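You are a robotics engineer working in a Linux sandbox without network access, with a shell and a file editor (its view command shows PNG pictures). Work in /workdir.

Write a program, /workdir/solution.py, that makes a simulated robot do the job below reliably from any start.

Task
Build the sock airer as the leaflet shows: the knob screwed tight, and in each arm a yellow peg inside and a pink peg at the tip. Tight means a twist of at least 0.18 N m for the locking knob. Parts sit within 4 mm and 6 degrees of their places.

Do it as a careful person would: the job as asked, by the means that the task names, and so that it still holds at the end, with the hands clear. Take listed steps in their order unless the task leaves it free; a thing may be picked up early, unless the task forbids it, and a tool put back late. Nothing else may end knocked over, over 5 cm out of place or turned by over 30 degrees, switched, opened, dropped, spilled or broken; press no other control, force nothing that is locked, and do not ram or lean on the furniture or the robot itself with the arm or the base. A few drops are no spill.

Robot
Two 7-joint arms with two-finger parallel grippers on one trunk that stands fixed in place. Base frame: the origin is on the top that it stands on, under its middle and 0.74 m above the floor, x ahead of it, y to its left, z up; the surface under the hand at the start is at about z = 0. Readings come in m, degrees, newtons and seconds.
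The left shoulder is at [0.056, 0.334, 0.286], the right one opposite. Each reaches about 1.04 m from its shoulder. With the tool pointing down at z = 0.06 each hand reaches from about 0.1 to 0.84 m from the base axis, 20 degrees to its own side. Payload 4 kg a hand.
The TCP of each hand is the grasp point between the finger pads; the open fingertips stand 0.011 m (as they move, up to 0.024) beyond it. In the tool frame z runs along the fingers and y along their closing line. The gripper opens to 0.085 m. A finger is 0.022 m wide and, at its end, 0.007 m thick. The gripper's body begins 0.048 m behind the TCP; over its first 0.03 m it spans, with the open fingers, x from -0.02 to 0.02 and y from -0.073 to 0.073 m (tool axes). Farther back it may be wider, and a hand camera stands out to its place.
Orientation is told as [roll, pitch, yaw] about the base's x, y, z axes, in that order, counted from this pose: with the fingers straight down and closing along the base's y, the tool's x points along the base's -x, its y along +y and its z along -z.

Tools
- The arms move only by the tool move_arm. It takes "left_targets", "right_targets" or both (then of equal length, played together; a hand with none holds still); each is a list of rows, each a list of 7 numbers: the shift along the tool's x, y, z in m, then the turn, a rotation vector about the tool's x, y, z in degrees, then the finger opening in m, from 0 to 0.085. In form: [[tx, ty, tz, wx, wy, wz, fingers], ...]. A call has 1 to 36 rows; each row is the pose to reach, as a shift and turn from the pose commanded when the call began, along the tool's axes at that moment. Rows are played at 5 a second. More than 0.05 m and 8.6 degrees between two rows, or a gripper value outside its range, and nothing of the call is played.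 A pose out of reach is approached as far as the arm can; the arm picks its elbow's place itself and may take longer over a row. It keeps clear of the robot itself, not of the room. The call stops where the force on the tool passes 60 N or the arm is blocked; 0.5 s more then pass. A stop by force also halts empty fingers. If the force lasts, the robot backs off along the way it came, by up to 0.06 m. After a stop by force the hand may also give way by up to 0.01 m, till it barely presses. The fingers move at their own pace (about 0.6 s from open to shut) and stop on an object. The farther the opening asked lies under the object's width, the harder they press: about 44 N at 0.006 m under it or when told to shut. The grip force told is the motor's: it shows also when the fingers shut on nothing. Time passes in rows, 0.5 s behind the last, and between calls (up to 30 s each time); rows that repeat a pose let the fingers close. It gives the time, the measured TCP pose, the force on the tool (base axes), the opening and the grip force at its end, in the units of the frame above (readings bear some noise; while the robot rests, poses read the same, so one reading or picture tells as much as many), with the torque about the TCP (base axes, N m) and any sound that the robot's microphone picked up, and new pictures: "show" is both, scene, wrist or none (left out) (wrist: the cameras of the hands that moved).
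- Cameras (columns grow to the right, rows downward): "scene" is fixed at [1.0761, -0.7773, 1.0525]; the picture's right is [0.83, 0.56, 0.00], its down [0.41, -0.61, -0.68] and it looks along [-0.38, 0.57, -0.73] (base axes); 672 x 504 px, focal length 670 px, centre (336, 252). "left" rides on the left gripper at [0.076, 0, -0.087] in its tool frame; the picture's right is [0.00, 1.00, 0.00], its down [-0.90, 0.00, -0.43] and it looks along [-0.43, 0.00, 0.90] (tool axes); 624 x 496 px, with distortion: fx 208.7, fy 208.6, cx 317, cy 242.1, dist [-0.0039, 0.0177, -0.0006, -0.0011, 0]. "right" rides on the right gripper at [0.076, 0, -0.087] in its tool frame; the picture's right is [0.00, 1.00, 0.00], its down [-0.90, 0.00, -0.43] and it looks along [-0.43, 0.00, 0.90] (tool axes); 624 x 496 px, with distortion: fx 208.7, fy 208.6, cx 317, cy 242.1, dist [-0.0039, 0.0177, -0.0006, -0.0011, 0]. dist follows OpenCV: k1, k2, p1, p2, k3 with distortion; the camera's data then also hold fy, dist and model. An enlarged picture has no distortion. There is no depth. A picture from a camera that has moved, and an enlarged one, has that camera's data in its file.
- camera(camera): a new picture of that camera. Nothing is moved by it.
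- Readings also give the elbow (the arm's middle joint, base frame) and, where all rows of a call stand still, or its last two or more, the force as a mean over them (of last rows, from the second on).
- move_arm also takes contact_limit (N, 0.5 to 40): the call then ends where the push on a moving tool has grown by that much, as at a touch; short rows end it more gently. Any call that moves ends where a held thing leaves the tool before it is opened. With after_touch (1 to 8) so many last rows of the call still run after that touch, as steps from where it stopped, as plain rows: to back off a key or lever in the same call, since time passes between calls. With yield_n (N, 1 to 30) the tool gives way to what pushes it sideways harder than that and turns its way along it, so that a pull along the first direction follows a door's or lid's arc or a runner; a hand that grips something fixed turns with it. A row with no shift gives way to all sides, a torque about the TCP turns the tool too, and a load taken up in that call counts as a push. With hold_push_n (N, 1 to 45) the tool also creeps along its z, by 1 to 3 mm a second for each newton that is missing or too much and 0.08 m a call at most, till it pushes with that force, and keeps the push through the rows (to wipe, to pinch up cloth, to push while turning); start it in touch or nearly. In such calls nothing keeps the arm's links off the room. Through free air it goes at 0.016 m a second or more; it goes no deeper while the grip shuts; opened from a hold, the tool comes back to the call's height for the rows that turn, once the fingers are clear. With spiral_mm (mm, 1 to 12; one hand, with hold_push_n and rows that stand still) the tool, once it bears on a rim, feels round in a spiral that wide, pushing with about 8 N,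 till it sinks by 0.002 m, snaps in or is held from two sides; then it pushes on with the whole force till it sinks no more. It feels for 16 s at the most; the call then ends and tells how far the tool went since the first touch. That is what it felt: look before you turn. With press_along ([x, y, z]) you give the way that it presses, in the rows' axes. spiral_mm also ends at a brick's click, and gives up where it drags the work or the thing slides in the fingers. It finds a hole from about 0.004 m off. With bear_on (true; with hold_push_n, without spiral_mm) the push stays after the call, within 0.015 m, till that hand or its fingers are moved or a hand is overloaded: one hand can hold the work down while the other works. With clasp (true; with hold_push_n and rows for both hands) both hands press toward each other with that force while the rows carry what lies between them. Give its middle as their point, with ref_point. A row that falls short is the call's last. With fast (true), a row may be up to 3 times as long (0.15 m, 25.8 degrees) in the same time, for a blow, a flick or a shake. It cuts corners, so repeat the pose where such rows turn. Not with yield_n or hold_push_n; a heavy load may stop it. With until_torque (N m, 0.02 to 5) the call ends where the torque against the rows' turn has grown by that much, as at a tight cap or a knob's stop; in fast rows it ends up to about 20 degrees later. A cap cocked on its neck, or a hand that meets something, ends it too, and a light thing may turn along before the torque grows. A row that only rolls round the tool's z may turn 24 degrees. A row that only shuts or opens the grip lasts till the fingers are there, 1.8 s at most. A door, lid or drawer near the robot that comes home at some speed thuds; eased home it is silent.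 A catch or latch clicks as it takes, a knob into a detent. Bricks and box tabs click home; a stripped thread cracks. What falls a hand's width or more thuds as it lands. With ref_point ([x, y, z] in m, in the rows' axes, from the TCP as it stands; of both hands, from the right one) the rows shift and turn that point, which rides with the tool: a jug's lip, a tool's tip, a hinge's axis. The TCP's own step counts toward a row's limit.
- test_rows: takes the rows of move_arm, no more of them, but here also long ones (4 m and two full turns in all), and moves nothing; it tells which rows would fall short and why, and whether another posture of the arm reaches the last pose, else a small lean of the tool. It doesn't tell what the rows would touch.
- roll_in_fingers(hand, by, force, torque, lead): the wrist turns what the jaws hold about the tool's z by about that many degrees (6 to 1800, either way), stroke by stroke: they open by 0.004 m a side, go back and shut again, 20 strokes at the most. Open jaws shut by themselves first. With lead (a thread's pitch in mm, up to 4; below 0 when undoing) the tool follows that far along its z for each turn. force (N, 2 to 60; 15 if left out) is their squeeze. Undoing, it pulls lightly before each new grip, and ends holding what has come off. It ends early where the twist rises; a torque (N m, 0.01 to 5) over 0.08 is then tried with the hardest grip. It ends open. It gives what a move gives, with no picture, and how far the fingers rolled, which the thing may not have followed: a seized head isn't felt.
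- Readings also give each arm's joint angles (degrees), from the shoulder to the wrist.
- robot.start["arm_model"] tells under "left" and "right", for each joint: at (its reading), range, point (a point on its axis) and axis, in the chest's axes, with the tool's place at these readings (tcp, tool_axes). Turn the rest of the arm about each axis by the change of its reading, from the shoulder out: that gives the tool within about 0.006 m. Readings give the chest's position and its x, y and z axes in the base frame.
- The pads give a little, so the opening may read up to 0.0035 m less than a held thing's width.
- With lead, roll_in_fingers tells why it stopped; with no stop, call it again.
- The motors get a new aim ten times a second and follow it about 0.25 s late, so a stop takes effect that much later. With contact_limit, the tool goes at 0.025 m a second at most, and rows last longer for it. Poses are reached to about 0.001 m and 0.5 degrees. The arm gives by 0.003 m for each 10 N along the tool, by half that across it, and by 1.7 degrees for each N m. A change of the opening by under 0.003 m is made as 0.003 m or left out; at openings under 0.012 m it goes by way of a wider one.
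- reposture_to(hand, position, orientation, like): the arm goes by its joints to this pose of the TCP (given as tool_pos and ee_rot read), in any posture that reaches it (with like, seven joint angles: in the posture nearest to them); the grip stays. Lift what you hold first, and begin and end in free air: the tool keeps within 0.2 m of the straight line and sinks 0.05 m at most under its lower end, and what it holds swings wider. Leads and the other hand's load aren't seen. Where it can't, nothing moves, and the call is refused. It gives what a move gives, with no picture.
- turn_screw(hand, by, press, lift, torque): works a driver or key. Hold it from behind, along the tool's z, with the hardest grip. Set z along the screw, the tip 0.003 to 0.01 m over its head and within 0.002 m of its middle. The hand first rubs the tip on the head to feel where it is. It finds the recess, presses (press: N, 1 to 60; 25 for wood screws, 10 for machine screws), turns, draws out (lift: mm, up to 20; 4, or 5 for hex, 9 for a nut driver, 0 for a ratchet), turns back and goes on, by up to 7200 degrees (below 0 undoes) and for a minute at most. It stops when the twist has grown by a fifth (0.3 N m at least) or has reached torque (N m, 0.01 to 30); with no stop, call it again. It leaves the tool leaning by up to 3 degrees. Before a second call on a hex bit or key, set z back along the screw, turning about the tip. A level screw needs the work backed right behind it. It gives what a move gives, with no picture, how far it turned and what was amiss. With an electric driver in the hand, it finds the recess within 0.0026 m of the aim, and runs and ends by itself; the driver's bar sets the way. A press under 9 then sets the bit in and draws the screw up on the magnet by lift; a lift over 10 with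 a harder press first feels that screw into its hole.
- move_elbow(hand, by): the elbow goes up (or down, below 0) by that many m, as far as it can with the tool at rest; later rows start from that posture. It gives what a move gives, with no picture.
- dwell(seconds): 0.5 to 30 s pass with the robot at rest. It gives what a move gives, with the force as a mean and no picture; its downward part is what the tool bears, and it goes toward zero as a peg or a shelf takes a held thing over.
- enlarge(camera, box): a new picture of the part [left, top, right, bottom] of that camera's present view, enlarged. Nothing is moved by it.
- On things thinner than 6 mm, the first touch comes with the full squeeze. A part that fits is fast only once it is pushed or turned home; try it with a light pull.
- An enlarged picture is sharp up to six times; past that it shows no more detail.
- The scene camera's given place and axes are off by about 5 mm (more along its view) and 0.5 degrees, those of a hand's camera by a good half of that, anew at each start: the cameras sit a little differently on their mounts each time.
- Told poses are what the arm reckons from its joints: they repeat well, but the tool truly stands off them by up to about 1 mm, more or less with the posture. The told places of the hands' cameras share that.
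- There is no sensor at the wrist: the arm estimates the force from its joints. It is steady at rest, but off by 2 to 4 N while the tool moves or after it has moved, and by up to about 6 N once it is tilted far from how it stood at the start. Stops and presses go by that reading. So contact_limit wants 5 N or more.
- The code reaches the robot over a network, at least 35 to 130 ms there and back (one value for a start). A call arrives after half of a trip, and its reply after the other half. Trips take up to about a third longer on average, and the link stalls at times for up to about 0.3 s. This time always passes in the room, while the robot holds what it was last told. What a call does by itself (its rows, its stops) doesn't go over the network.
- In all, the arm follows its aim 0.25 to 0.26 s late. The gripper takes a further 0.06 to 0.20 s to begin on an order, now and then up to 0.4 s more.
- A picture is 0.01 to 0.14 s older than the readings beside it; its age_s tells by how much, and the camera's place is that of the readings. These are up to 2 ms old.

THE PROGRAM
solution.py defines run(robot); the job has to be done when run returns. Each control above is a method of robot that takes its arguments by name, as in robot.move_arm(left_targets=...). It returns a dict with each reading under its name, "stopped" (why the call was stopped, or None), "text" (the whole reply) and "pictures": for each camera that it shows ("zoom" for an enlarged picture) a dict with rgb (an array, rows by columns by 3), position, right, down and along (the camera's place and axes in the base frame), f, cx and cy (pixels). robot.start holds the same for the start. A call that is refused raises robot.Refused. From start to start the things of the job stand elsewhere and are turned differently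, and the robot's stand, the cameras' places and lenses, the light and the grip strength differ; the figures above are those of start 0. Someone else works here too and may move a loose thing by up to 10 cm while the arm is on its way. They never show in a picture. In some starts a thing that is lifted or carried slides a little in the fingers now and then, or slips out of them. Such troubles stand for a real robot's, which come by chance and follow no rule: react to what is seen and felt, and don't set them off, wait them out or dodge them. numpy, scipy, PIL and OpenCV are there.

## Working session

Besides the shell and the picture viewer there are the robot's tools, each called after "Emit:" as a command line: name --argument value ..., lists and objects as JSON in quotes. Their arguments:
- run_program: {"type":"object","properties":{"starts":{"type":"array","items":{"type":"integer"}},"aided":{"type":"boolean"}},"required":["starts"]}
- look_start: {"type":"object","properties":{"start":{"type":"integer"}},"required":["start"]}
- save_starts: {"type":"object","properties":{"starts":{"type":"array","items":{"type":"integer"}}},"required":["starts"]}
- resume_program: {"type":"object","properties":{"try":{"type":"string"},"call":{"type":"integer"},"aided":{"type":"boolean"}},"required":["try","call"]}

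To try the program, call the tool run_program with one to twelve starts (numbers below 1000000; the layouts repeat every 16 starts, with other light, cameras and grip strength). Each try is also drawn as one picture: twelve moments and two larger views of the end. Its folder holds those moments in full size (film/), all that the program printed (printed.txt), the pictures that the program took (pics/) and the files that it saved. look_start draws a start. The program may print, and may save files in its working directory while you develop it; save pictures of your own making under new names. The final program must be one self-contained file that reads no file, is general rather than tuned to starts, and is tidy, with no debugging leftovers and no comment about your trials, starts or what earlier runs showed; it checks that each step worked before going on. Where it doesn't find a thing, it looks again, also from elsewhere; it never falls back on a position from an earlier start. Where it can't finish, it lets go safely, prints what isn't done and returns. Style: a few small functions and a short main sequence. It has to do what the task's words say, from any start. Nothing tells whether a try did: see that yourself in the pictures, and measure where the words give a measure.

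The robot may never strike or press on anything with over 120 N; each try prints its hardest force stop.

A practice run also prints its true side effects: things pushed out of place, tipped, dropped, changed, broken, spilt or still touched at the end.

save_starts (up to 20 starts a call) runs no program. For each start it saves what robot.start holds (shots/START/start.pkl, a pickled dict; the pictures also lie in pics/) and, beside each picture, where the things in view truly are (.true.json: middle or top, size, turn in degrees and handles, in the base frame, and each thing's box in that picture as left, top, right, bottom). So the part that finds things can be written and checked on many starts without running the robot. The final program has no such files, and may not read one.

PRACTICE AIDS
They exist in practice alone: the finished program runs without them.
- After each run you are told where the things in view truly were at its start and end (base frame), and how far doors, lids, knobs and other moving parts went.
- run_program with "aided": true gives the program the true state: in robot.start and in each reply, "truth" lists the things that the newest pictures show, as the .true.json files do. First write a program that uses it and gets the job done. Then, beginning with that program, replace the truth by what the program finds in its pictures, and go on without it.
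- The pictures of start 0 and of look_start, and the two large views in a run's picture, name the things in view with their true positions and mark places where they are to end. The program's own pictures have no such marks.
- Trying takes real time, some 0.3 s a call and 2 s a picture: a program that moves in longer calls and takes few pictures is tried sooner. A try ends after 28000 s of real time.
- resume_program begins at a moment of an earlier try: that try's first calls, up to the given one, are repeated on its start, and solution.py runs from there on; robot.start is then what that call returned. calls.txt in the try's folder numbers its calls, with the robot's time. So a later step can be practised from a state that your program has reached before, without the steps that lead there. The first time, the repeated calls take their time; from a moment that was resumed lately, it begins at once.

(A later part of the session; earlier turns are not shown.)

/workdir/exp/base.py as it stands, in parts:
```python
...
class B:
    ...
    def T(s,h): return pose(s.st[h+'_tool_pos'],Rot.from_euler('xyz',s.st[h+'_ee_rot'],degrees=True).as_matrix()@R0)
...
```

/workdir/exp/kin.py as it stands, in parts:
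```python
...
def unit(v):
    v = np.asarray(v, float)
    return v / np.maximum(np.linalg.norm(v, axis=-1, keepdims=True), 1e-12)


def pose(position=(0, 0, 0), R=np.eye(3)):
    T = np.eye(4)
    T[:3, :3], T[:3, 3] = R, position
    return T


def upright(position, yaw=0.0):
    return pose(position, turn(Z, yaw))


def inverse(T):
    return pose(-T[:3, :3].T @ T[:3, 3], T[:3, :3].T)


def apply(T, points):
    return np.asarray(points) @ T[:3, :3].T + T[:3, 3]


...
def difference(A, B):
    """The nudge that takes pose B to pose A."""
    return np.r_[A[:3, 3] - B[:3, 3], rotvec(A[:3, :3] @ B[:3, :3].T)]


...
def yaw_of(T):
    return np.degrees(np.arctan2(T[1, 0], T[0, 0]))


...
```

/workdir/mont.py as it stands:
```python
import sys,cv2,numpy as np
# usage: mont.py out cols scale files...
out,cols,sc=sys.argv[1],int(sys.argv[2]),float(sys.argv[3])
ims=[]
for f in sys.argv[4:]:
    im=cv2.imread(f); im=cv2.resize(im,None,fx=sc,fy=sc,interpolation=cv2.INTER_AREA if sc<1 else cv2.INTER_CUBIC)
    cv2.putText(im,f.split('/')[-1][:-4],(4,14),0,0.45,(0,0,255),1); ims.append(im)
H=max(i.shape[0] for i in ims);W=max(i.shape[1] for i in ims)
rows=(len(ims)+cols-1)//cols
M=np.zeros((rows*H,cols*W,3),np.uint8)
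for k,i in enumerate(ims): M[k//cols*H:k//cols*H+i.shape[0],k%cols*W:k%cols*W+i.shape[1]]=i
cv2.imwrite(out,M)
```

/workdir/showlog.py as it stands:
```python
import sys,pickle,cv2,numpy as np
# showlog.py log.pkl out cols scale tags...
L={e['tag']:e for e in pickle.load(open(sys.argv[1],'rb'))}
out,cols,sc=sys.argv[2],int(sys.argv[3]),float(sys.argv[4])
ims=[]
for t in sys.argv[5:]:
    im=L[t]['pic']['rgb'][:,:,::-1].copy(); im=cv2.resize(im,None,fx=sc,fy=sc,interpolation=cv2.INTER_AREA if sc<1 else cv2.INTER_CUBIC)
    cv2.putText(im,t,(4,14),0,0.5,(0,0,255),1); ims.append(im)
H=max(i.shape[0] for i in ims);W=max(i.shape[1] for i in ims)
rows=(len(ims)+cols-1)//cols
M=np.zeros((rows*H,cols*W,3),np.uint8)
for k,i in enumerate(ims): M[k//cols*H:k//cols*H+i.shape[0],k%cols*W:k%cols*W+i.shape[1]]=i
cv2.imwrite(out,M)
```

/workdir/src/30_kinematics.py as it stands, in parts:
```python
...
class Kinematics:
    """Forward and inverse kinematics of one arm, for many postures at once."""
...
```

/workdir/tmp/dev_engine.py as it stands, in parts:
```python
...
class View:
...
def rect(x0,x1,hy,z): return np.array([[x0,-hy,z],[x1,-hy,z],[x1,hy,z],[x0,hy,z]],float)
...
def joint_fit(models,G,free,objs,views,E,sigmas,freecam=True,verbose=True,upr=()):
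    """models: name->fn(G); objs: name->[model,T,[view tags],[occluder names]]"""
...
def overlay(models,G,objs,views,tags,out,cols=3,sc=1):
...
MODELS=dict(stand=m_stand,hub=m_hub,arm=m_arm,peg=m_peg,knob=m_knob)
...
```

Emit:
run_program --starts '[12]'

```text
start 12: the program ran to its end; ended at 96 s after 52 calls; force stops 0; side effects: none; picture: runs/004_start12/film.png
truly, at the start (base frame, m): airer stand middle [0.505, -0.126, 0.077], turned 137.0 degrees; airer hub middle [0.452, 0.119, 0.017], turned -126.0 degrees; airer arm middle [0.636, -0.363, 0.023], turned 99.0 degrees; yellow sock peg middle [0.615, 0.129, 0.029], turned 90.0 degrees; pink sock peg middle [0.615, 0.173, 0.029], turned 90.0 degrees; airer arm middle [0.591, -0.37, 0.023], turned 99.0 degrees; yellow sock peg middle [0.615, 0.217, 0.029], turned 90.0 degrees; pink sock peg middle [0.607, 0.372, 0.024], turned -70.0 degrees; airer arm middle [0.546, -0.377, 0.023], turned 99.0 degrees; yellow sock peg middle [0.57, 0.173, 0.029], turned 90.0 degrees; pink sock peg middle [0.57, 0.129, 0.029], turned 90.0 degrees; airer arm middle [0.502, -0.254, 0.01], turned 4.0 degrees; yellow sock peg middle [0.556, 0.369, 0.024], turned -77.0 degrees; pink sock peg middle [0.57, 0.217, 0.029], turned 90.0 degrees; airer arm middle [0.455, -0.392, 0.023], turned 99.0 degrees; yellow sock peg middle [0.523, 0.096, 0.028], turned 121.0 degrees
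truly, at the end (base frame, m): airer stand middle [0.505, -0.126, 0.077], turned 137.0 degrees; airer hub middle [0.452, 0.119, 0.017], turned -126.0 degrees; airer arm middle [0.636, -0.363, 0.023], turned 99.0 degrees; yellow sock peg middle [0.615, 0.129, 0.029], turned 90.0 degrees; pink sock peg middle [0.615, 0.173, 0.029], turned 90.0 degrees; airer arm middle [0.591, -0.37, 0.023], turned 99.0 degrees; yellow sock peg middle [0.615, 0.217, 0.029], turned 90.0 degrees; pink sock peg middle [0.607, 0.372, 0.024], turned -70.0 degrees; airer arm middle [0.546, -0.377, 0.023], turned 99.0 degrees; yellow sock peg middle [0.57, 0.173, 0.029], turned 90.0 degrees; pink sock peg middle [0.57, 0.129, 0.029], turned 90.0 degrees; airer arm middle [0.502, -0.254, 0.01], turned 4.0 degrees; yellow sock peg middle [0.556, 0.369, 0.024], turned -77.0 degrees; pink sock peg middle [0.57, 0.217, 0.029], turned 90.0 degrees; airer arm middle [0.455, -0.392, 0.023], turned 99.0 degrees; yellow sock peg middle [0.523, 0.096, 0.028], turned 121.0 degrees
.0851
left_grasp_force: 0.2
left_joint angles: [-29.4, 36.2, -36.5, 109.0, 30.3, 44.7, 156.0]
left_elbow: [0.271, 0.456, 0.628]
right_tool_pos: [0.4996, -0.1499, 0.2999]
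right_ee_rot: [-9.0, 89.7, -98.9]
right_wrist_force: [1.3, -2.1, 3.1]
right_moment: [-0.83, 0.08, 0.27]
right_opening: 0.0851
right_grasp_force: 0.0
right_joint angles: [-16.9, 46.5, -0.5, 104.3, -75.1, 97.4, 151.7]
right_elbow: [0.3499, -0.4241, 0.5758]
chest position: [-0.0001, -0.0001, 0.2858]
chest axes: [[1.0, 0.0, 0.0], [0.0, 1.0, 0.0], [0.0, 0.0, 1.0]]
rep left [0.5  0.15 0.2 ] sw 0.0 m 55.0 dq [ 51.  -8.  37. -19. -30.  17. -88.] qerr [ 1. -0.  3.  0. -2. -0.  1.] perr [-0.1 -0.3  0.5  0.2 -0.1 -0.1] dt 5.3 4.1 None 
snap gw90 484.8 (497, 624, 3) 0.8
move left [0.5  0.15 0.2 ] err [ 0.   0.2 -0.1] [0. 0. 0.] q [20.6, 28.1, -2.5, 89.9, 1.6, 62.0, 66.6] F [-0.7, 0.9, 1.3] op 0.0851 None t 77.7 0.8
snap g90_0.085 1138.3 (497, 624, 3) 0.8
move left [0.5  0.15 0.2 ] err [ 0.   0.  -0.1] [0. 0. 0.] q [20.6, 28.1, -2.5, 89.9, 1.6, 62.0, 66.6] F [-0.7, 0.8, 1.3] op 0.0505 None t 79.3 1.0
snap g90_0.05 1138.3 (497, 624, 3) 0.6
move left [0.5  0.15 0.2 ] err [ 0.  -0.1  0.1] [0. 0. 0.] q [20.6, 28.1, -2.5, 89.9, 1.6, 62.0, 66.6] F [-0.7, 0.9, 1.3] op 0.0251 None t 80.8 1.0
snap g90_0.025 1138.3 (497, 624, 3) 0.7
move left [0.5  0.15 0.2 ] err [ 0.   0.1 -0.1] [0. 0. 0.] q [20.6, 28.1, -2.5, 89.9, 1.6, 62.0, 66.6] F [-0.6, 0.8, 1.2] op 0.0125 None t 82.2 0.9
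snap g90_0.012 1138.3 (497, 624, 3) 1.0
rep left [0.5  0.15 0.2 ] sw 0.0 m 17.0 dq [ 1. -0.  3.  0. -2. -0. 91.] qerr [ 2. -0.  3.  0. -1.  0.  1.] perr [ 0.3  0.2 -0.2 -0.1  0.   0. ] dt 5.3 4.1 None 
snap gw0 486.5 (497, 624, 3) 0.9
move left [0.5  0.15 0.2 ] err [ 0.1  0.  -0.1] [-0.  0.  0.] q [20.2, 28.2, -2.7, 89.9, 1.3, 61.9, 156.8] F [-0.2, -0.2, 0.4] op 0.0125 None t 88.7 0.8
snap g0_0.012 1138.3 (497, 624, 3) 0.7
rep left [0.5  0.1  0.28] sw 0.0 m 40.0 dq [  7.  -1.   3. -14.  -1.  15. -94.] qerr [ 1.  0.  1. -0. -1.  0.  0.] perr [-0.3  0.3  0.3 -0.  -0.1 -0.2] dt 5.6 4.1 None 
move right [ 0.5  -0.15  0.3 ] err [ 0.  -0.1  0. ] [-0.   -0.   -0.01] q [-16.9, 46.5, -0.6, 104.3, -75.1, 97.4, 151.7] F [1.3, -2.2, 3.1] op 0.0296 None t 95.9 1.5
0.0 every row is in reach
0.03 every row is in reach
0.05 every row is in reach
0.06 every row is in reach
0.07 every row is in reach
0.08 every row is in reach
under 0.0 every row is in reach
under 0.02 every row is in reach
under 0.04 every row is in reach
under 0.06 every row is in reach
```

```bash
cd /workdir; grep -v '^snap' runs/004*/printed.txt | cut -c1-260 | head -12;  python3 showlog.py runs/004_start12/log.pkl tmp/a.png 3 1 atray0 atray-90 ptray0 ptray90 leaf1 leaf2 knob180 knob90 knob0;python3 showlog.py runs/004_start12/log.pkl tmp/b.png 3 1 gw90 gw0 g0_0.012 g90_0.085 g90_0.05 g90_0.012
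```

```text
rep right [ 0.55 -0.36  0.2 ] sw -20.0 m 15.0 dq [  16.   11.   71.    0.  -32.   -9. -300.] qerr [-1. -0. -2.  0.  1. -1. -1.] perr [-0.2  0.4  0.2  0.1  0.1  0.3] dt 15.8 12.4 None 
rep right [ 0.55 -0.4   0.2 ] sw 0.0 m 53.0 dq [-27.  -2. -37.  -2.  21.  -3. 256.] qerr [ 1. -0.  1.  0. -1. -0.  1.] perr [ 0.4  0.2  0.   0.   0.2 -0.3] dt 13.7 10.5 None 
rep right [ 0.48 -0.36  0.2 ] sw 0.0 m 44.0 dq [  5.  -9.   1.  15.  -1.  -6. -93.] qerr [-1.  0. -1. -0.  0.  0. -0.] perr [-0.4  0.1  0.1 -0.  -0.2 -0.1] dt 5.6 4.3 None 
rep left [0.55 0.2  0.2 ] sw -10.0 m 18.0 dq [ 47.   2.  59.  -9. -20. -15.  13.] qerr [ 1. -0.  2.  0. -1. -0.  1.] perr [-0.2 -0.1 -0.5  0.1  0.2 -0. ] dt 3.3 2.7 None 
rep left [0.53 0.25 0.2 ] sw 0.0 m 55.0 dq [  6.  -5.  19.   7. -11.  -4. -76.] qerr [-1.  0. -2. -0.  1. -0. -1.] perr [-0.1 -0.2  0.7  0.   0.   0.1] dt 4.7 3.2 None 
rep left [0.48 0.2  0.2 ] sw 0.0 m 48.0 dq [  6.  -4.  -2.   7.   1.  -3. -98.] qerr [-1.  0. -1. -0.  0.  0. -0.] perr [-0.2 -0.3  0.3 -0.1  0.  -0.1] dt 5.8 4.2 None 
rep right [ 0.5  -0.25  0.3 ] sw 0.0 m 40.0 dq [ 14.  -2.  -1. -17.   0.  19. -15.] qerr [ 1.  0.  2. -0. -1.  0.  1.] perr [-0.1 -0.2  0.4 -0.1 -0.3 -0. ] dt 1.8 1.3 None 
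refused it found no way there; nothing moved
rep left [0.519 0.362 0.086] sw 0.0 m 37.0 dq [-21.  28.  -1. -25.   2.  21.  19.] qerr [-0.  0. -1. -0.  1.  0. -1.] perr [-0.4  0.4 -0.4 -0.3 -0.1 -0.1] dt 2.2 1.5 None 
rep left [0.478 0.321 0.086] sw 0.0 m 39.0 dq [ 21. -15.  -1.  34.  31. -31.  44.] qerr [ 1. -0.  2. -0. -1. -0.  1.] perr [ 0.   0.1  0.   0.  -0.2  0.1] dt 3.1 2.5 None 
rep left [0.473 0.362 0.097] sw -20.0 m 17.0 dq [-46.  -2. -33.   2.  -5.  -6. 111.] qerr [ 1. -0.  2. -0. -2. -1.  2.] perr [ 0.3  0.2  0.2  0.2 -0.1  0.1] dt 6.3 4.4 None 
```

View /workdir/tmp/a.png

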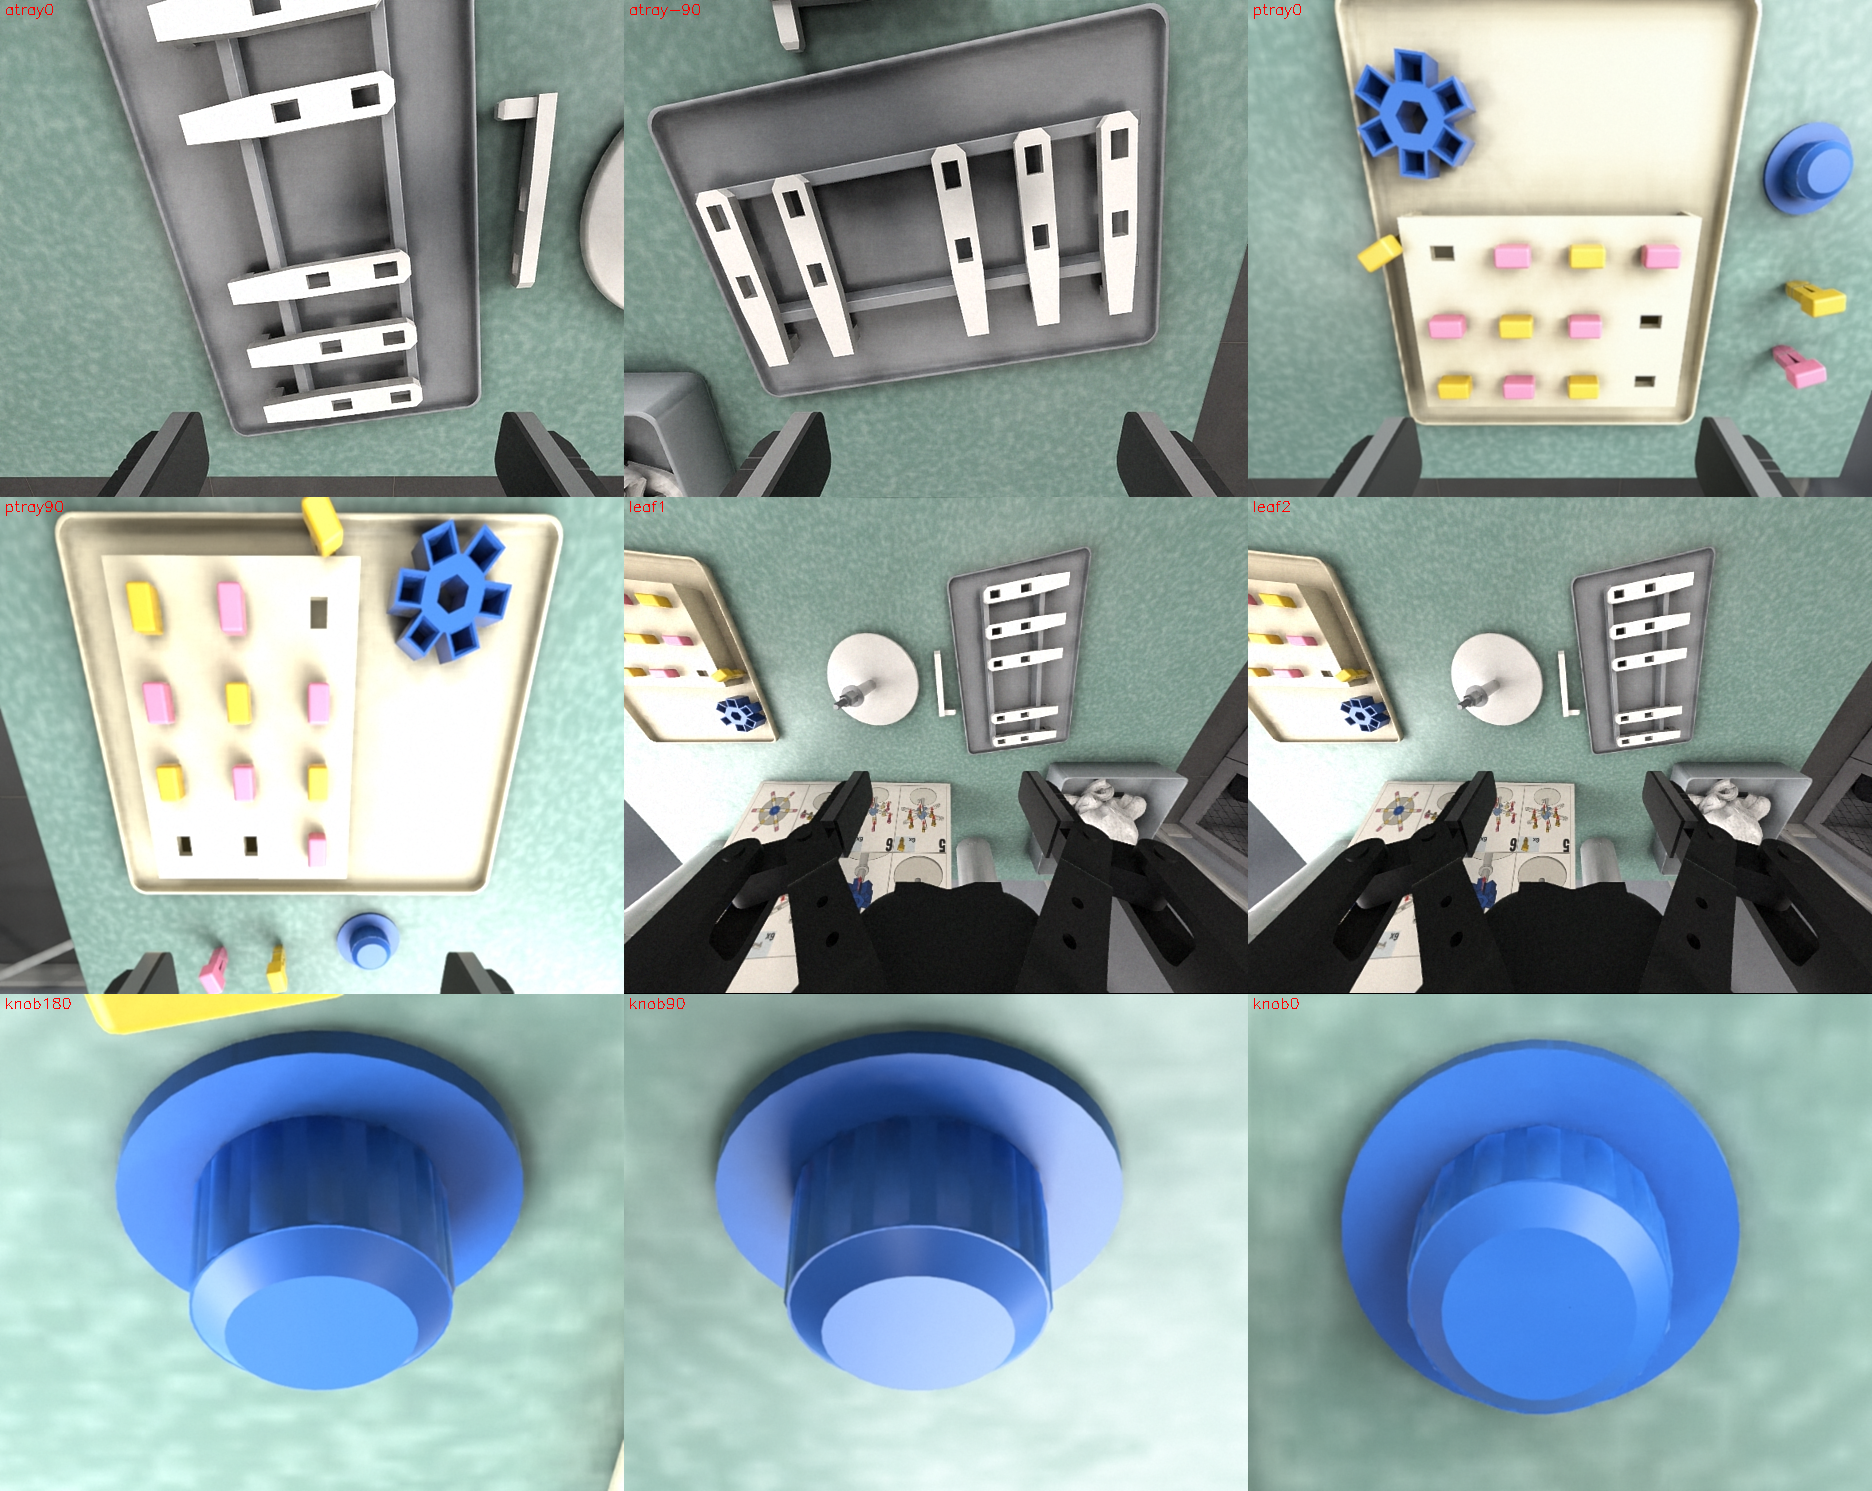

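View /workdir/tmp/b.png

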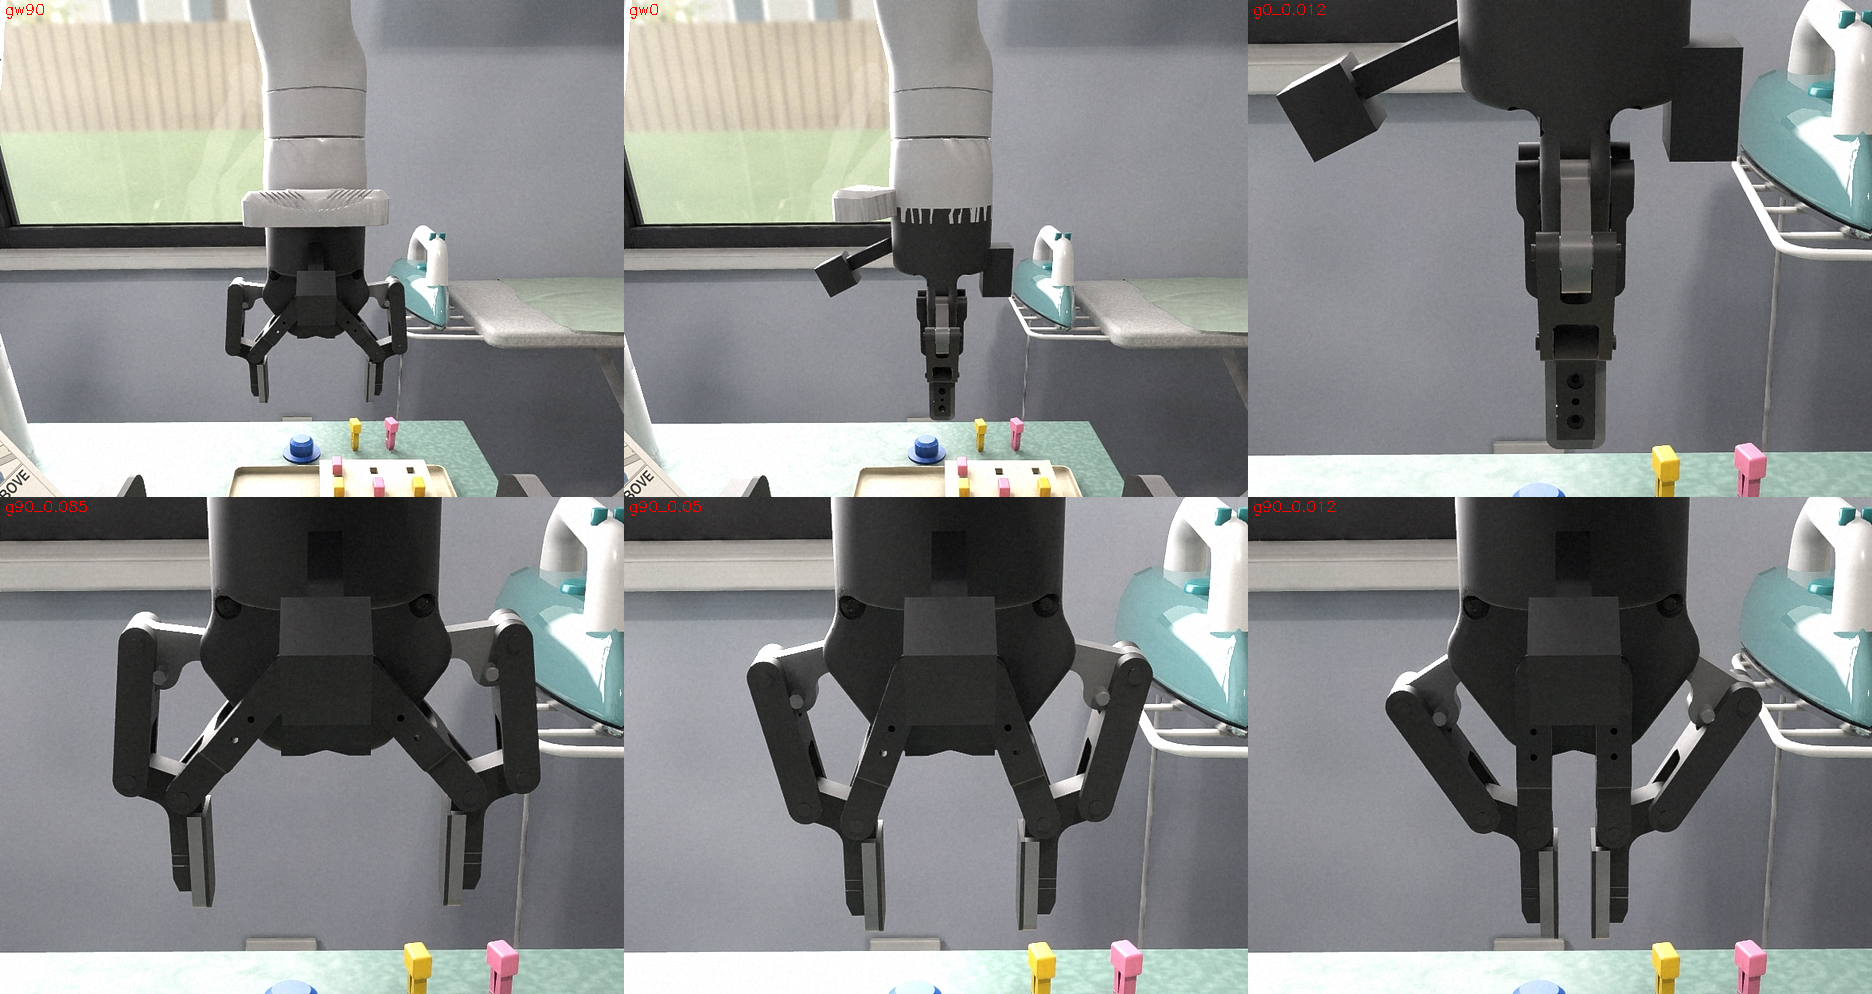

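```bash
cd /workdir; cat > tmp/meas2.py <<'E'
exec(open('tmp/dev_engine.py').read())
np.set_printoptions(precision=1,suppress=True,linewidth=180)
R0=np.diag([-1.,1,-1])
LL={e['tag']:e for e in pickle.load(open('runs/004_start12/log.pkl','rb'))}
_,_,_,E,_,_,E2=pickle.load(open('tmp/g2.pkl','rb'));E.update(E2)
def corr(E,dz):  # shift along the tool's z
    d=np.array([0,-.43,.903])*dz; return pose(E[:3,3]+d,E[:3,:3])
E['right']=corr(E['right'],.0022);E['left']=corr(E['left'],-.0043)
print({h:difference(E[h],np.eye(4))*[1e3,1e3,1e3,57,57,57] for h in E})
pickle.dump(E,open('tmp/E12.pkl','wb'))
def ray(t,u,v):
    V=View(LL[t]['pic'],0);T=V.told@E[LL[t]['cam']];return T[:3,3],T[:3,:3]@[(u-V.c[0])/V.f,(v-V.c[1])/V.f,1]
def intool(t,pts,ax,vals):
    s=LL[t]['st'];T=pose(s['left_tool_pos'],Rotation.from_euler('xyz',s['left_ee_rot'],degrees=True).as_matrix()@R0);M=inverse(T);o=[]
    for (u,v),val in zip(pts,np.broadcast_to(vals,len(pts))):
        c,d=ray(t,u,v);c=apply(M,c);d=M[:3,:3]@d;o.append((c+d*(val*1e-3-c[ax])/d[ax])*1e3)
    print(t);print(np.array(o).T)
# finger: pad inner tip, pad outer tip, back tip, back top, pad top, knuckle low outer, knuckle high outer, top, body side, palm
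intool('g90_0.085',[(210,409),(192,409),(176,393),(170,320),(207,315),(114,285),(119,135),(140,118),(210,60),(325,258),(441,409)],0,[11,11,8,8,11,14,14,14,0,15,11])
intool('g90_0.05',[(258,433),(241,433),(226,416),(220,340),(259,340),(172,315),(123,178),(394,433)],0,[11,11,8,8,11,14,14,11])
intool('g90_0.012',[(308,441),(292,441),(275,425),(270,350),(308,352),(224,325),(138,205),(343,441),(281,100),(372,100),(283,228),(370,228)],0,[11,11,8,8,11,14,14,11,100,100,85,85])
intool('g0_0.012',[(298,448),(357,448),(291,360),(364,360),(268,160),(386,160),(212,60),(440,20),(494,48),(490,161),(418,161),(29,97),(67,161),(137,118),(98,53),(210,20),(210,58)],1,[-13,-13,-25,-25,-15,-15,0,0,-15,-15,-15,-13,-13,-13,-13,0,0])
intool('gw0',[(209,192),(209,222),(268,185),(266,60),(368,60),(368,200)],1,[0,0,0,0,0,0])
intool('gw90',[(243,200),(388,200),(243,226)],0,[60,60,60])
def onz(t,pts,z):
    o=[]
    for (u,v),zz in zip(pts,np.broadcast_to(z,len(pts))):
        c,d=ray(t,u,v);o.append((c+d*(zz*1e-3-c[2])/d[2])*1e3)
    print(t);print(np.array(o).T)
onz('atray-90',[(20,112),(543,3),(533,343),(143,402)],14)
onz('atray-90',[(110,190),(480,117),(160,312),(478,258)],28)
onz('ptray90',[(50,12),(567,15),(491,397),(130,395)],14)
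onz('ptray90',[(102,58),(361,59),(346,381),(160,381)],38)
onz('ptray0',[(150,216),(453,216),(428,407),(179,407)],38)
onz('leaf1',[(137,284),(327,285),(420,265),(562,272)],[0,0,60,60])
E
python3 tmp/meas2.py; grep -A3 'Gimbal' runs/004*/printed.txt | cut -c1-250
```

```text
{'right': array([-1.5,  1.5,  2.1,  0. , -0.5,  0.2]), 'left': array([ 0.1, -0.5, -4.9,  0.1,  0.3, -0. ])}
g90_0.085
[[  11.    11.     8.     8.    11.    14.    14.    14.     0.    15.    11. ]
 [  43.3   49.9   55.8   56.2   42.6   73.8   67.8   60.6   38.5    1.   -41.1]
 [   8.9    8.8    3.8  -25.   -28.   -40.4  -92.   -97.4 -113.1  -50.1    9.1]]
g90_0.05
[[ 11.   11.    8.    8.   11.   14.   14.   11. ]
 [ 25.9  32.2  37.8  38.7  24.5  54.4  67.6 -24.3]
 [ 18.7  18.7  13.2 -17.3 -18.5 -29.3 -77.9  18.9]]
g90_0.012
[[  11.    11.     8.     8.    11.    14.    14.    11.   100.   100.    85.    85. ]
 [   7.5   13.4   19.7   20.9    7.2   36.4   63.4   -5.5   11.6  -10.7   12.3  -11.3]
 [  22.1   22.1   16.9  -13.3  -13.8  -25.5  -68.7   22.1 -119.7 -119.6  -82.5  -82.4]]
g0_0.012
[[  11.7  -10.2   13.4  -11.8   20.2  -18.4   38.6  -35.7  -51.5  -52.4  -28.9   96.8   86.6   62.5   73.4   38.7   39.2]
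 [ -13.   -13.   -25.   -25.   -15.   -15.     0.     0.   -15.   -15.   -15.   -13.   -13.   -13.   -13.     0.     0. ]
 [  23.6   23.6  -17.1  -17.   -84.1  -84.  -113.6 -125.8 -119.2  -83.5  -83.6 -104.4  -83.6  -97.5 -118.  -126.2 -114.3]]
gw0
[[  79.9   82.    36.6   34.6  -32.5  -36.3]
 [   0.     0.     0.     0.     0.     0. ]
 [-157.2 -136.6 -161.6 -236.9 -236.3 -151.1]]
gw90
[[  60.    60.    60. ]
 [  45.6  -44.1   46.6]
 [-154.9 -154.3 -139.7]]
atray-90
[[ 362.4  653.7  685.6  390.4]
 [-302.3 -256.5 -451.7 -500.5]
 [  14.    14.    14.    14. ]]
atray-90
[[ 411.5  623.9  425.7  633.1]
 [-343.9 -308.9 -420.4 -386.2]
 [  28.    28.    28.    28. ]]
ptray90
[[669.6 391.6 386.2 671.2]
 [ 78.7  78.2 308.5 307.5]
 [ 14.   14.   14.   14. ]]
ptray90
[[636.1 504.2 504.1 635.7]
 [104.3 103.9 284.2 284.6]
 [ 38.   38.   38.   38. ]]
ptray0
[[504.3 503.6 637.7 637.8]
 [105.  284.  285.9 104.1]
 [ 38.   38.   38.   38. ]]
leaf1
[[ 287.2  283.3  372.5  356.6]
 [ 163.2 -268.4 -433.5 -697.1]
 [   0.     0.    60.    60. ]]
rep right [ 0.5  -0.15  0.3 ] sw 0.0 m 19.0 dq [-25.  27.   2.  20. -76.  22. 163.] qerr [ 0.  0.  1.  0. -0.  1.  0.] perr [-0.4  0.1 -0.1 -0.3  0.   0.1] dt 8.9 5.7 None 
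time: 71.2
```

```bash
cd /workdir; cat > tmp/g3.py <<'E'
exec(open('tmp/dev_engine.py').read())
np.set_printoptions(precision=2,suppress=True,linewidth=160)
G=pickle.load(open('tmp/g2.pkl','rb'))[0];E=pickle.load(open('tmp/E12.pkl','rb'))
L=pickle.load(open('runs/004_start12/log.pkl','rb'))
V={e['tag']:View(e['pic'],e['cam']) for e in L if e['tag'][:4] in('knob',)}
objs={'k':['knob',upright([.481,.3585,0],0),list(V),[]]}
G.update(fr=25,fh=4,kr=15,kh0=24,kr2=11,kh1=28)
joint_fit(MODELS,G,[],objs,V,{'left':E['left']},[30,20,10],upr=['k'],freecam=False)
free='fr fh kr kh0 kr2 kh1'.split()
joint_fit(MODELS,G,free,objs,V,{'left':E['left']},[15,10,6,4,2],upr=['k'],freecam=False)
print({k:round(float(G[k]),2) for k in free},objs['k'][1][:3,3]*1e3)
overlay(MODELS,G,objs,V,list(V),'tmp/a.png')
def box(x0,x1,y0,y1,z0,z1): return np.array([[x,y,z] for x in(x0,x1) for y in(y0,y1) for z in(z0,z1)],float)
def m_pt(g):
    a,b,h=g['pa'],g['pb'],g['prh']
    return [box(-a,a,-b,b,h-.5,h)*[1,1,1],box(g['hx0'],g['hx1'],-g['hy'],g['hy'],h-1,g['hz'])],[rect(x-4.6,x+4.6,7.1,g['hz'])+[0,y,0] for x,y in((-5,-66),(40,66),(85,66))]
def m_at(g):
    a,b,h=g['aa'],g['ab'],g['arh']
    return [box(-a,a,-b,b,h-.5,h),box(-g['rl'],g['rl'],g['ra']-g['rwid'],g['ra']+g['rwid'],h-1,g['rz']),box(-g['rl'],g['rl'],g['rb']-g['rwid'],g['rb']+g['rwid'],h-1,g['rz'])],[]
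MODELS.update(pt=m_pt,at=m_at)
G.update(pa=140,pb=115,prh=14,hx0=-27,hx1=107,hy=90,hz=38,aa=150,ab=100,arh=14,rl=135,ra=40,rb=-38,rwid=4,rz=28)
V2={e['tag']:View(e['pic'],e['cam']) for e in L if e['tag'][1:5]=='tray'}
o2={'p':['pt',upright([.53,.195,0],0),[t for t in V2 if t[0]=='p'],[]],'a':['at',upright([.523,-.378,0],9),[t for t in V2 if t[0]=='a'],[]]}
free='pa pb prh hx0 hx1 hy aa ab arh rl ra rb rwid'.split()
joint_fit(MODELS,G,free,o2,V2,E,[8,6,4,3,2],upr=['p','a'],freecam=False)
print({k:round(float(G[k]),2) for k in free},[(o[1][:3,3]*1e3,yaw_of(o[1])) for o in o2.values()])
overlay(MODELS,G,o2,V2,list(V2),'tmp/b.png')
cv2.imwrite('tmp/a.png',np.vstack([cv2.imread('tmp/a.png'),cv2.imread('tmp/b.png')]))
# leaflet from the scene pictures of two starts with the same table
def ray(s,u,v):
    V=View(pickle.load(open(f'shots/{s}/start.pkl','rb'))['pictures']['scene'],0);return V.T[:3,3],V.T[:3,:3]@[(u-V.c[0])/V.f,(v-V.c[1])/V.f,1]
for s,pts in((0,[(162,271),(296,175),(85,146),(239,59),(104,230)]),(1,[(163,282),(296,188),(72,135),(237,71),(99,248)]),(7,[(152,377),(248,222),(17,257),(168,107),(61,350)])):
    R=[ray(s,*p) for p in pts];on=lambda r:r[0]-r[1]*r[0][2]/r[1][2]
    a,b=on(R[0]),on(R[1]);e=unit(b-a)
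    top=[c+d*((p-c)@e)/(d@e) for (c,d),p in((R[2],a),(R[3],b))]
    print(s,a*1e3,b*1e3,np.linalg.norm(a-b),top[0]*1e3,top[1]*1e3,on(R[4])*1e3)
E
python3 tmp/g3.py | grep -v score
```

```text
{'fr': 27.17, 'fh': 3.98, 'kr': 16.65, 'kh0': 22.05, 'kr2': 12.04, 'kh1': 26.07} [479.62 359.52  -0.34]
{'pa': 139.12, 'pb': 114.41, 'prh': 14.97, 'hx0': -26.33, 'hx1': 106.21, 'hy': 90.19, 'aa': 151.4, 'ab': 100.78, 'arh': 10.93, 'rl': 139.64, 'ra': 40.83, 'rb': -40.14, 'rwid': 5.3} [(array([530.46, 194.21,   0.35]), np.float64(0.11108646178025786)), (array([ 523.6 , -377.64,   -3.13]), np.float64(8.991236042815615))]
0 [ 257.75 -208.7     0.  ] [308.87 196.18   0.  ] 0.40809650960639016 [  98.64 -188.61  245.55] [149.32 216.33 249.4 ] [  65.84 -191.65    0.  ]
1 [ 258.25 -228.57    0.  ] [286.64 190.66   0.  ] 0.42018538415427403 [ 104.21 -218.14  265.31] [132.8  201.07 256.8 ] [  64.78 -217.28    0.  ]
7 [ 482.32 -337.75    0.  ] [203.42 -28.88   0.  ] 0.41615214188752897 [ 376.14 -433.63  267.69] [ 103.97 -118.69  273.13] [ 342.24 -465.47   -0.  ]
```

View /workdir/tmp/a.png

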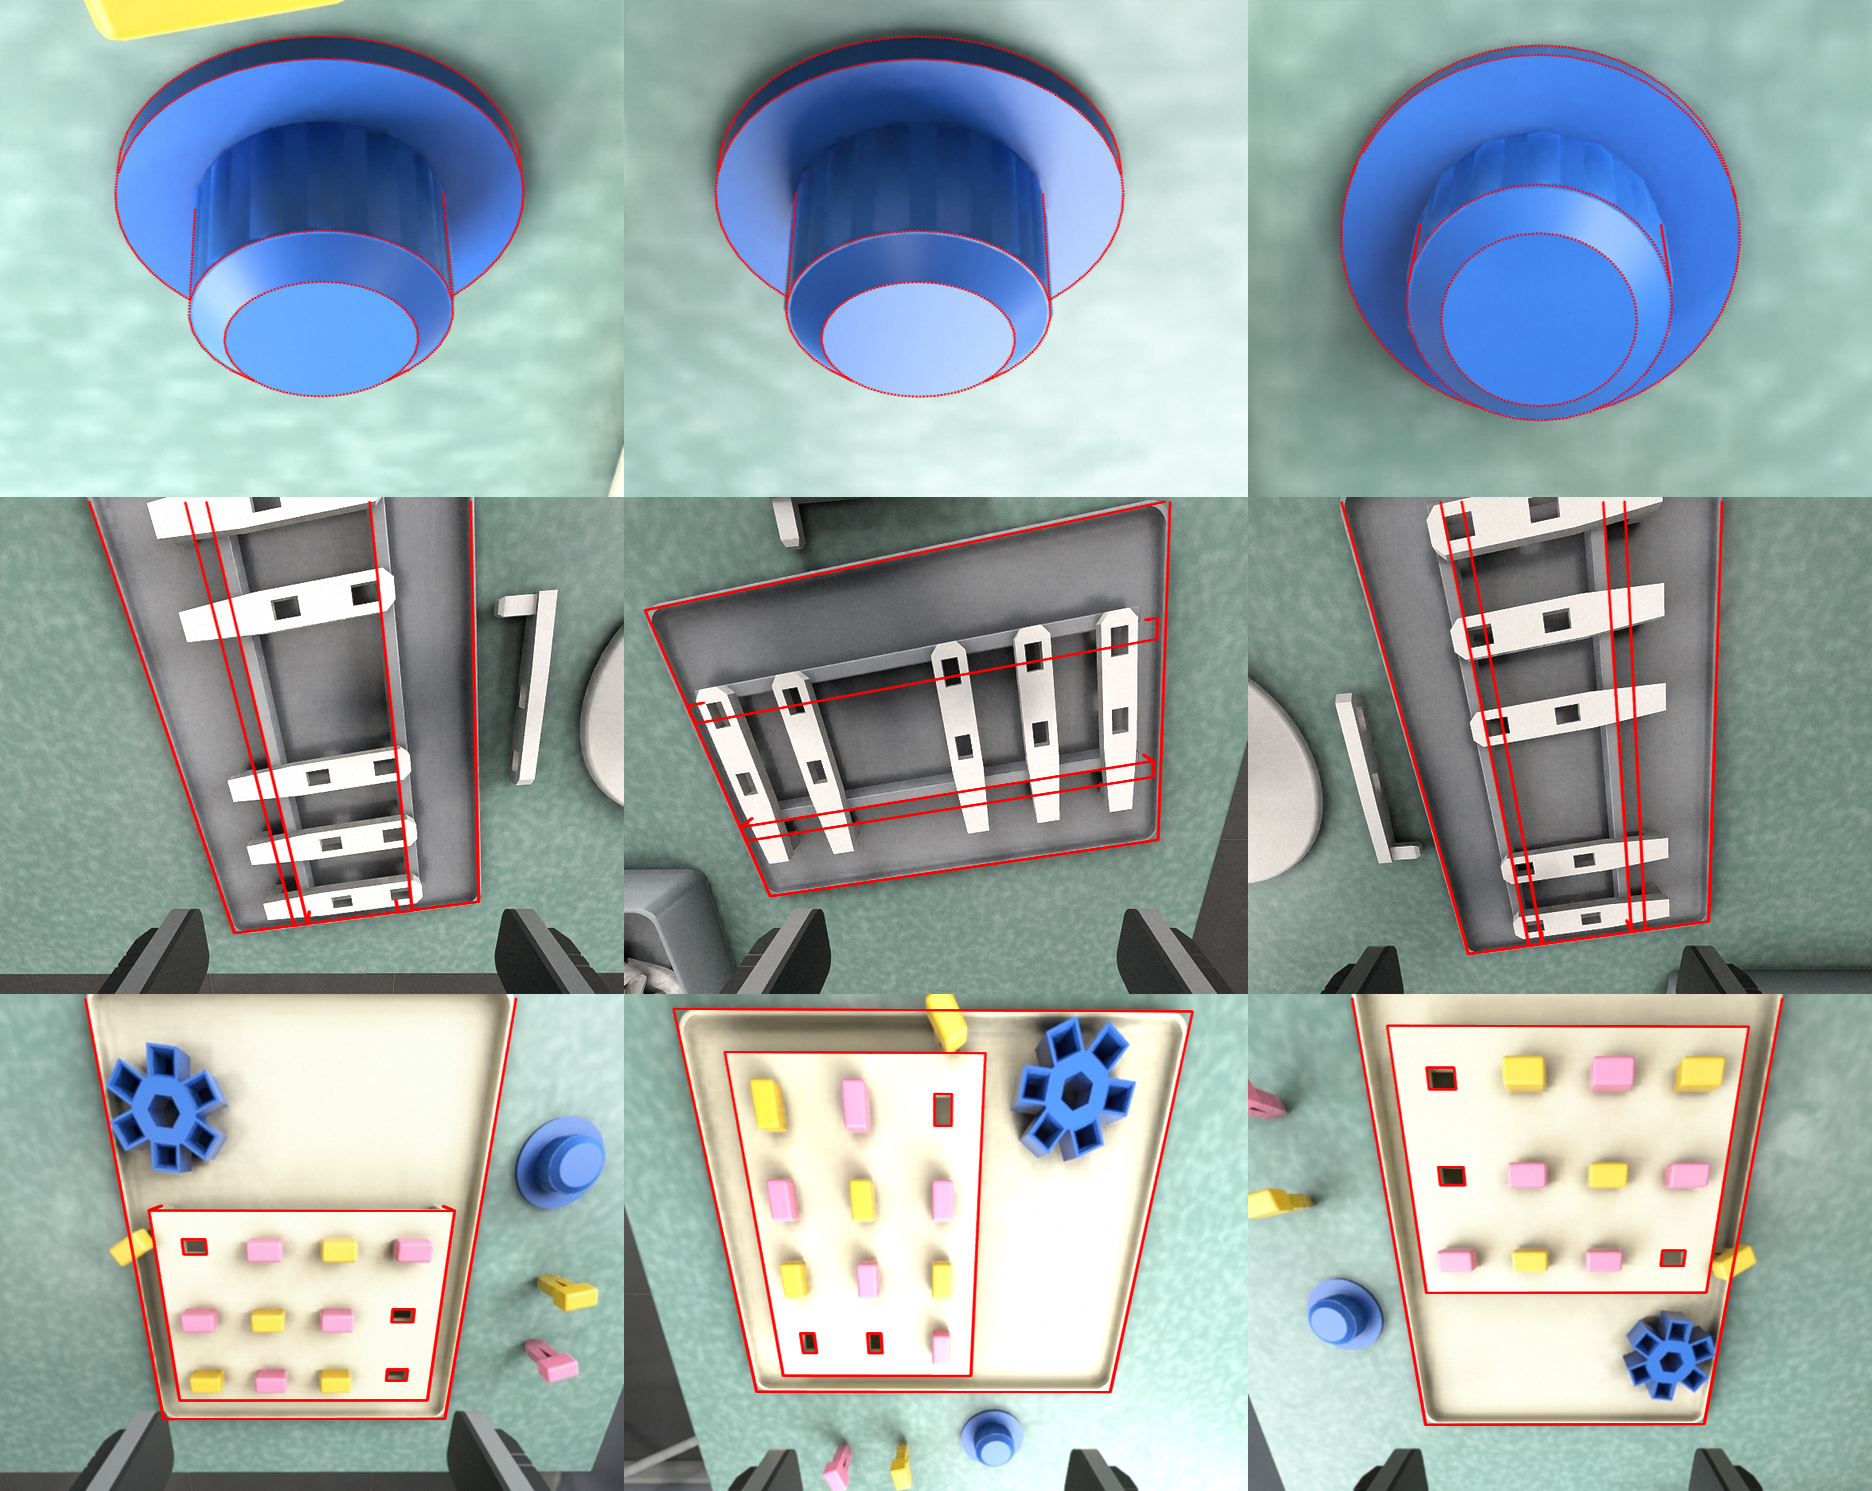

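```bash
cd /workdir; sed -e 's/rl=135,ra=40,rb=-38/rl=132,ra=45,rb=-28/' -e "s/'a':\['at',upright(\[.523,-.378,0\],9),\[t for t in V2 if t\[0\]=='a'\],\[\]\]/'a':['at',upright([.523,-.378,0],9),[t for t in V2 if t[0]=='a'],[]]/" -e 's/h-1,g\[.rz.\]/4,g["rz"]/g' tmp/g3.py > tmp/g4.py; python3 tmp/g4.py | grep "'pa'"; python3 -c "
import cv2;cv2.imwrite('tmp/a.png',cv2.imread('tmp/b.png')[:497])"
```

```text
{'pa': 139.12, 'pb': 114.41, 'prh': 14.97, 'hx0': -26.33, 'hx1': 106.21, 'hy': 90.19, 'aa': 151.3, 'ab': 100.74, 'arh': 12.45, 'rl': 134.11, 'ra': 42.5, 'rb': -31.33, 'rwid': 3.78} [(array([530.46, 194.21,   0.35]), np.float64(0.11108799737660438)), (array([ 523.65, -377.62,   -4.5 ]), np.float64(8.983053640555246))]
```

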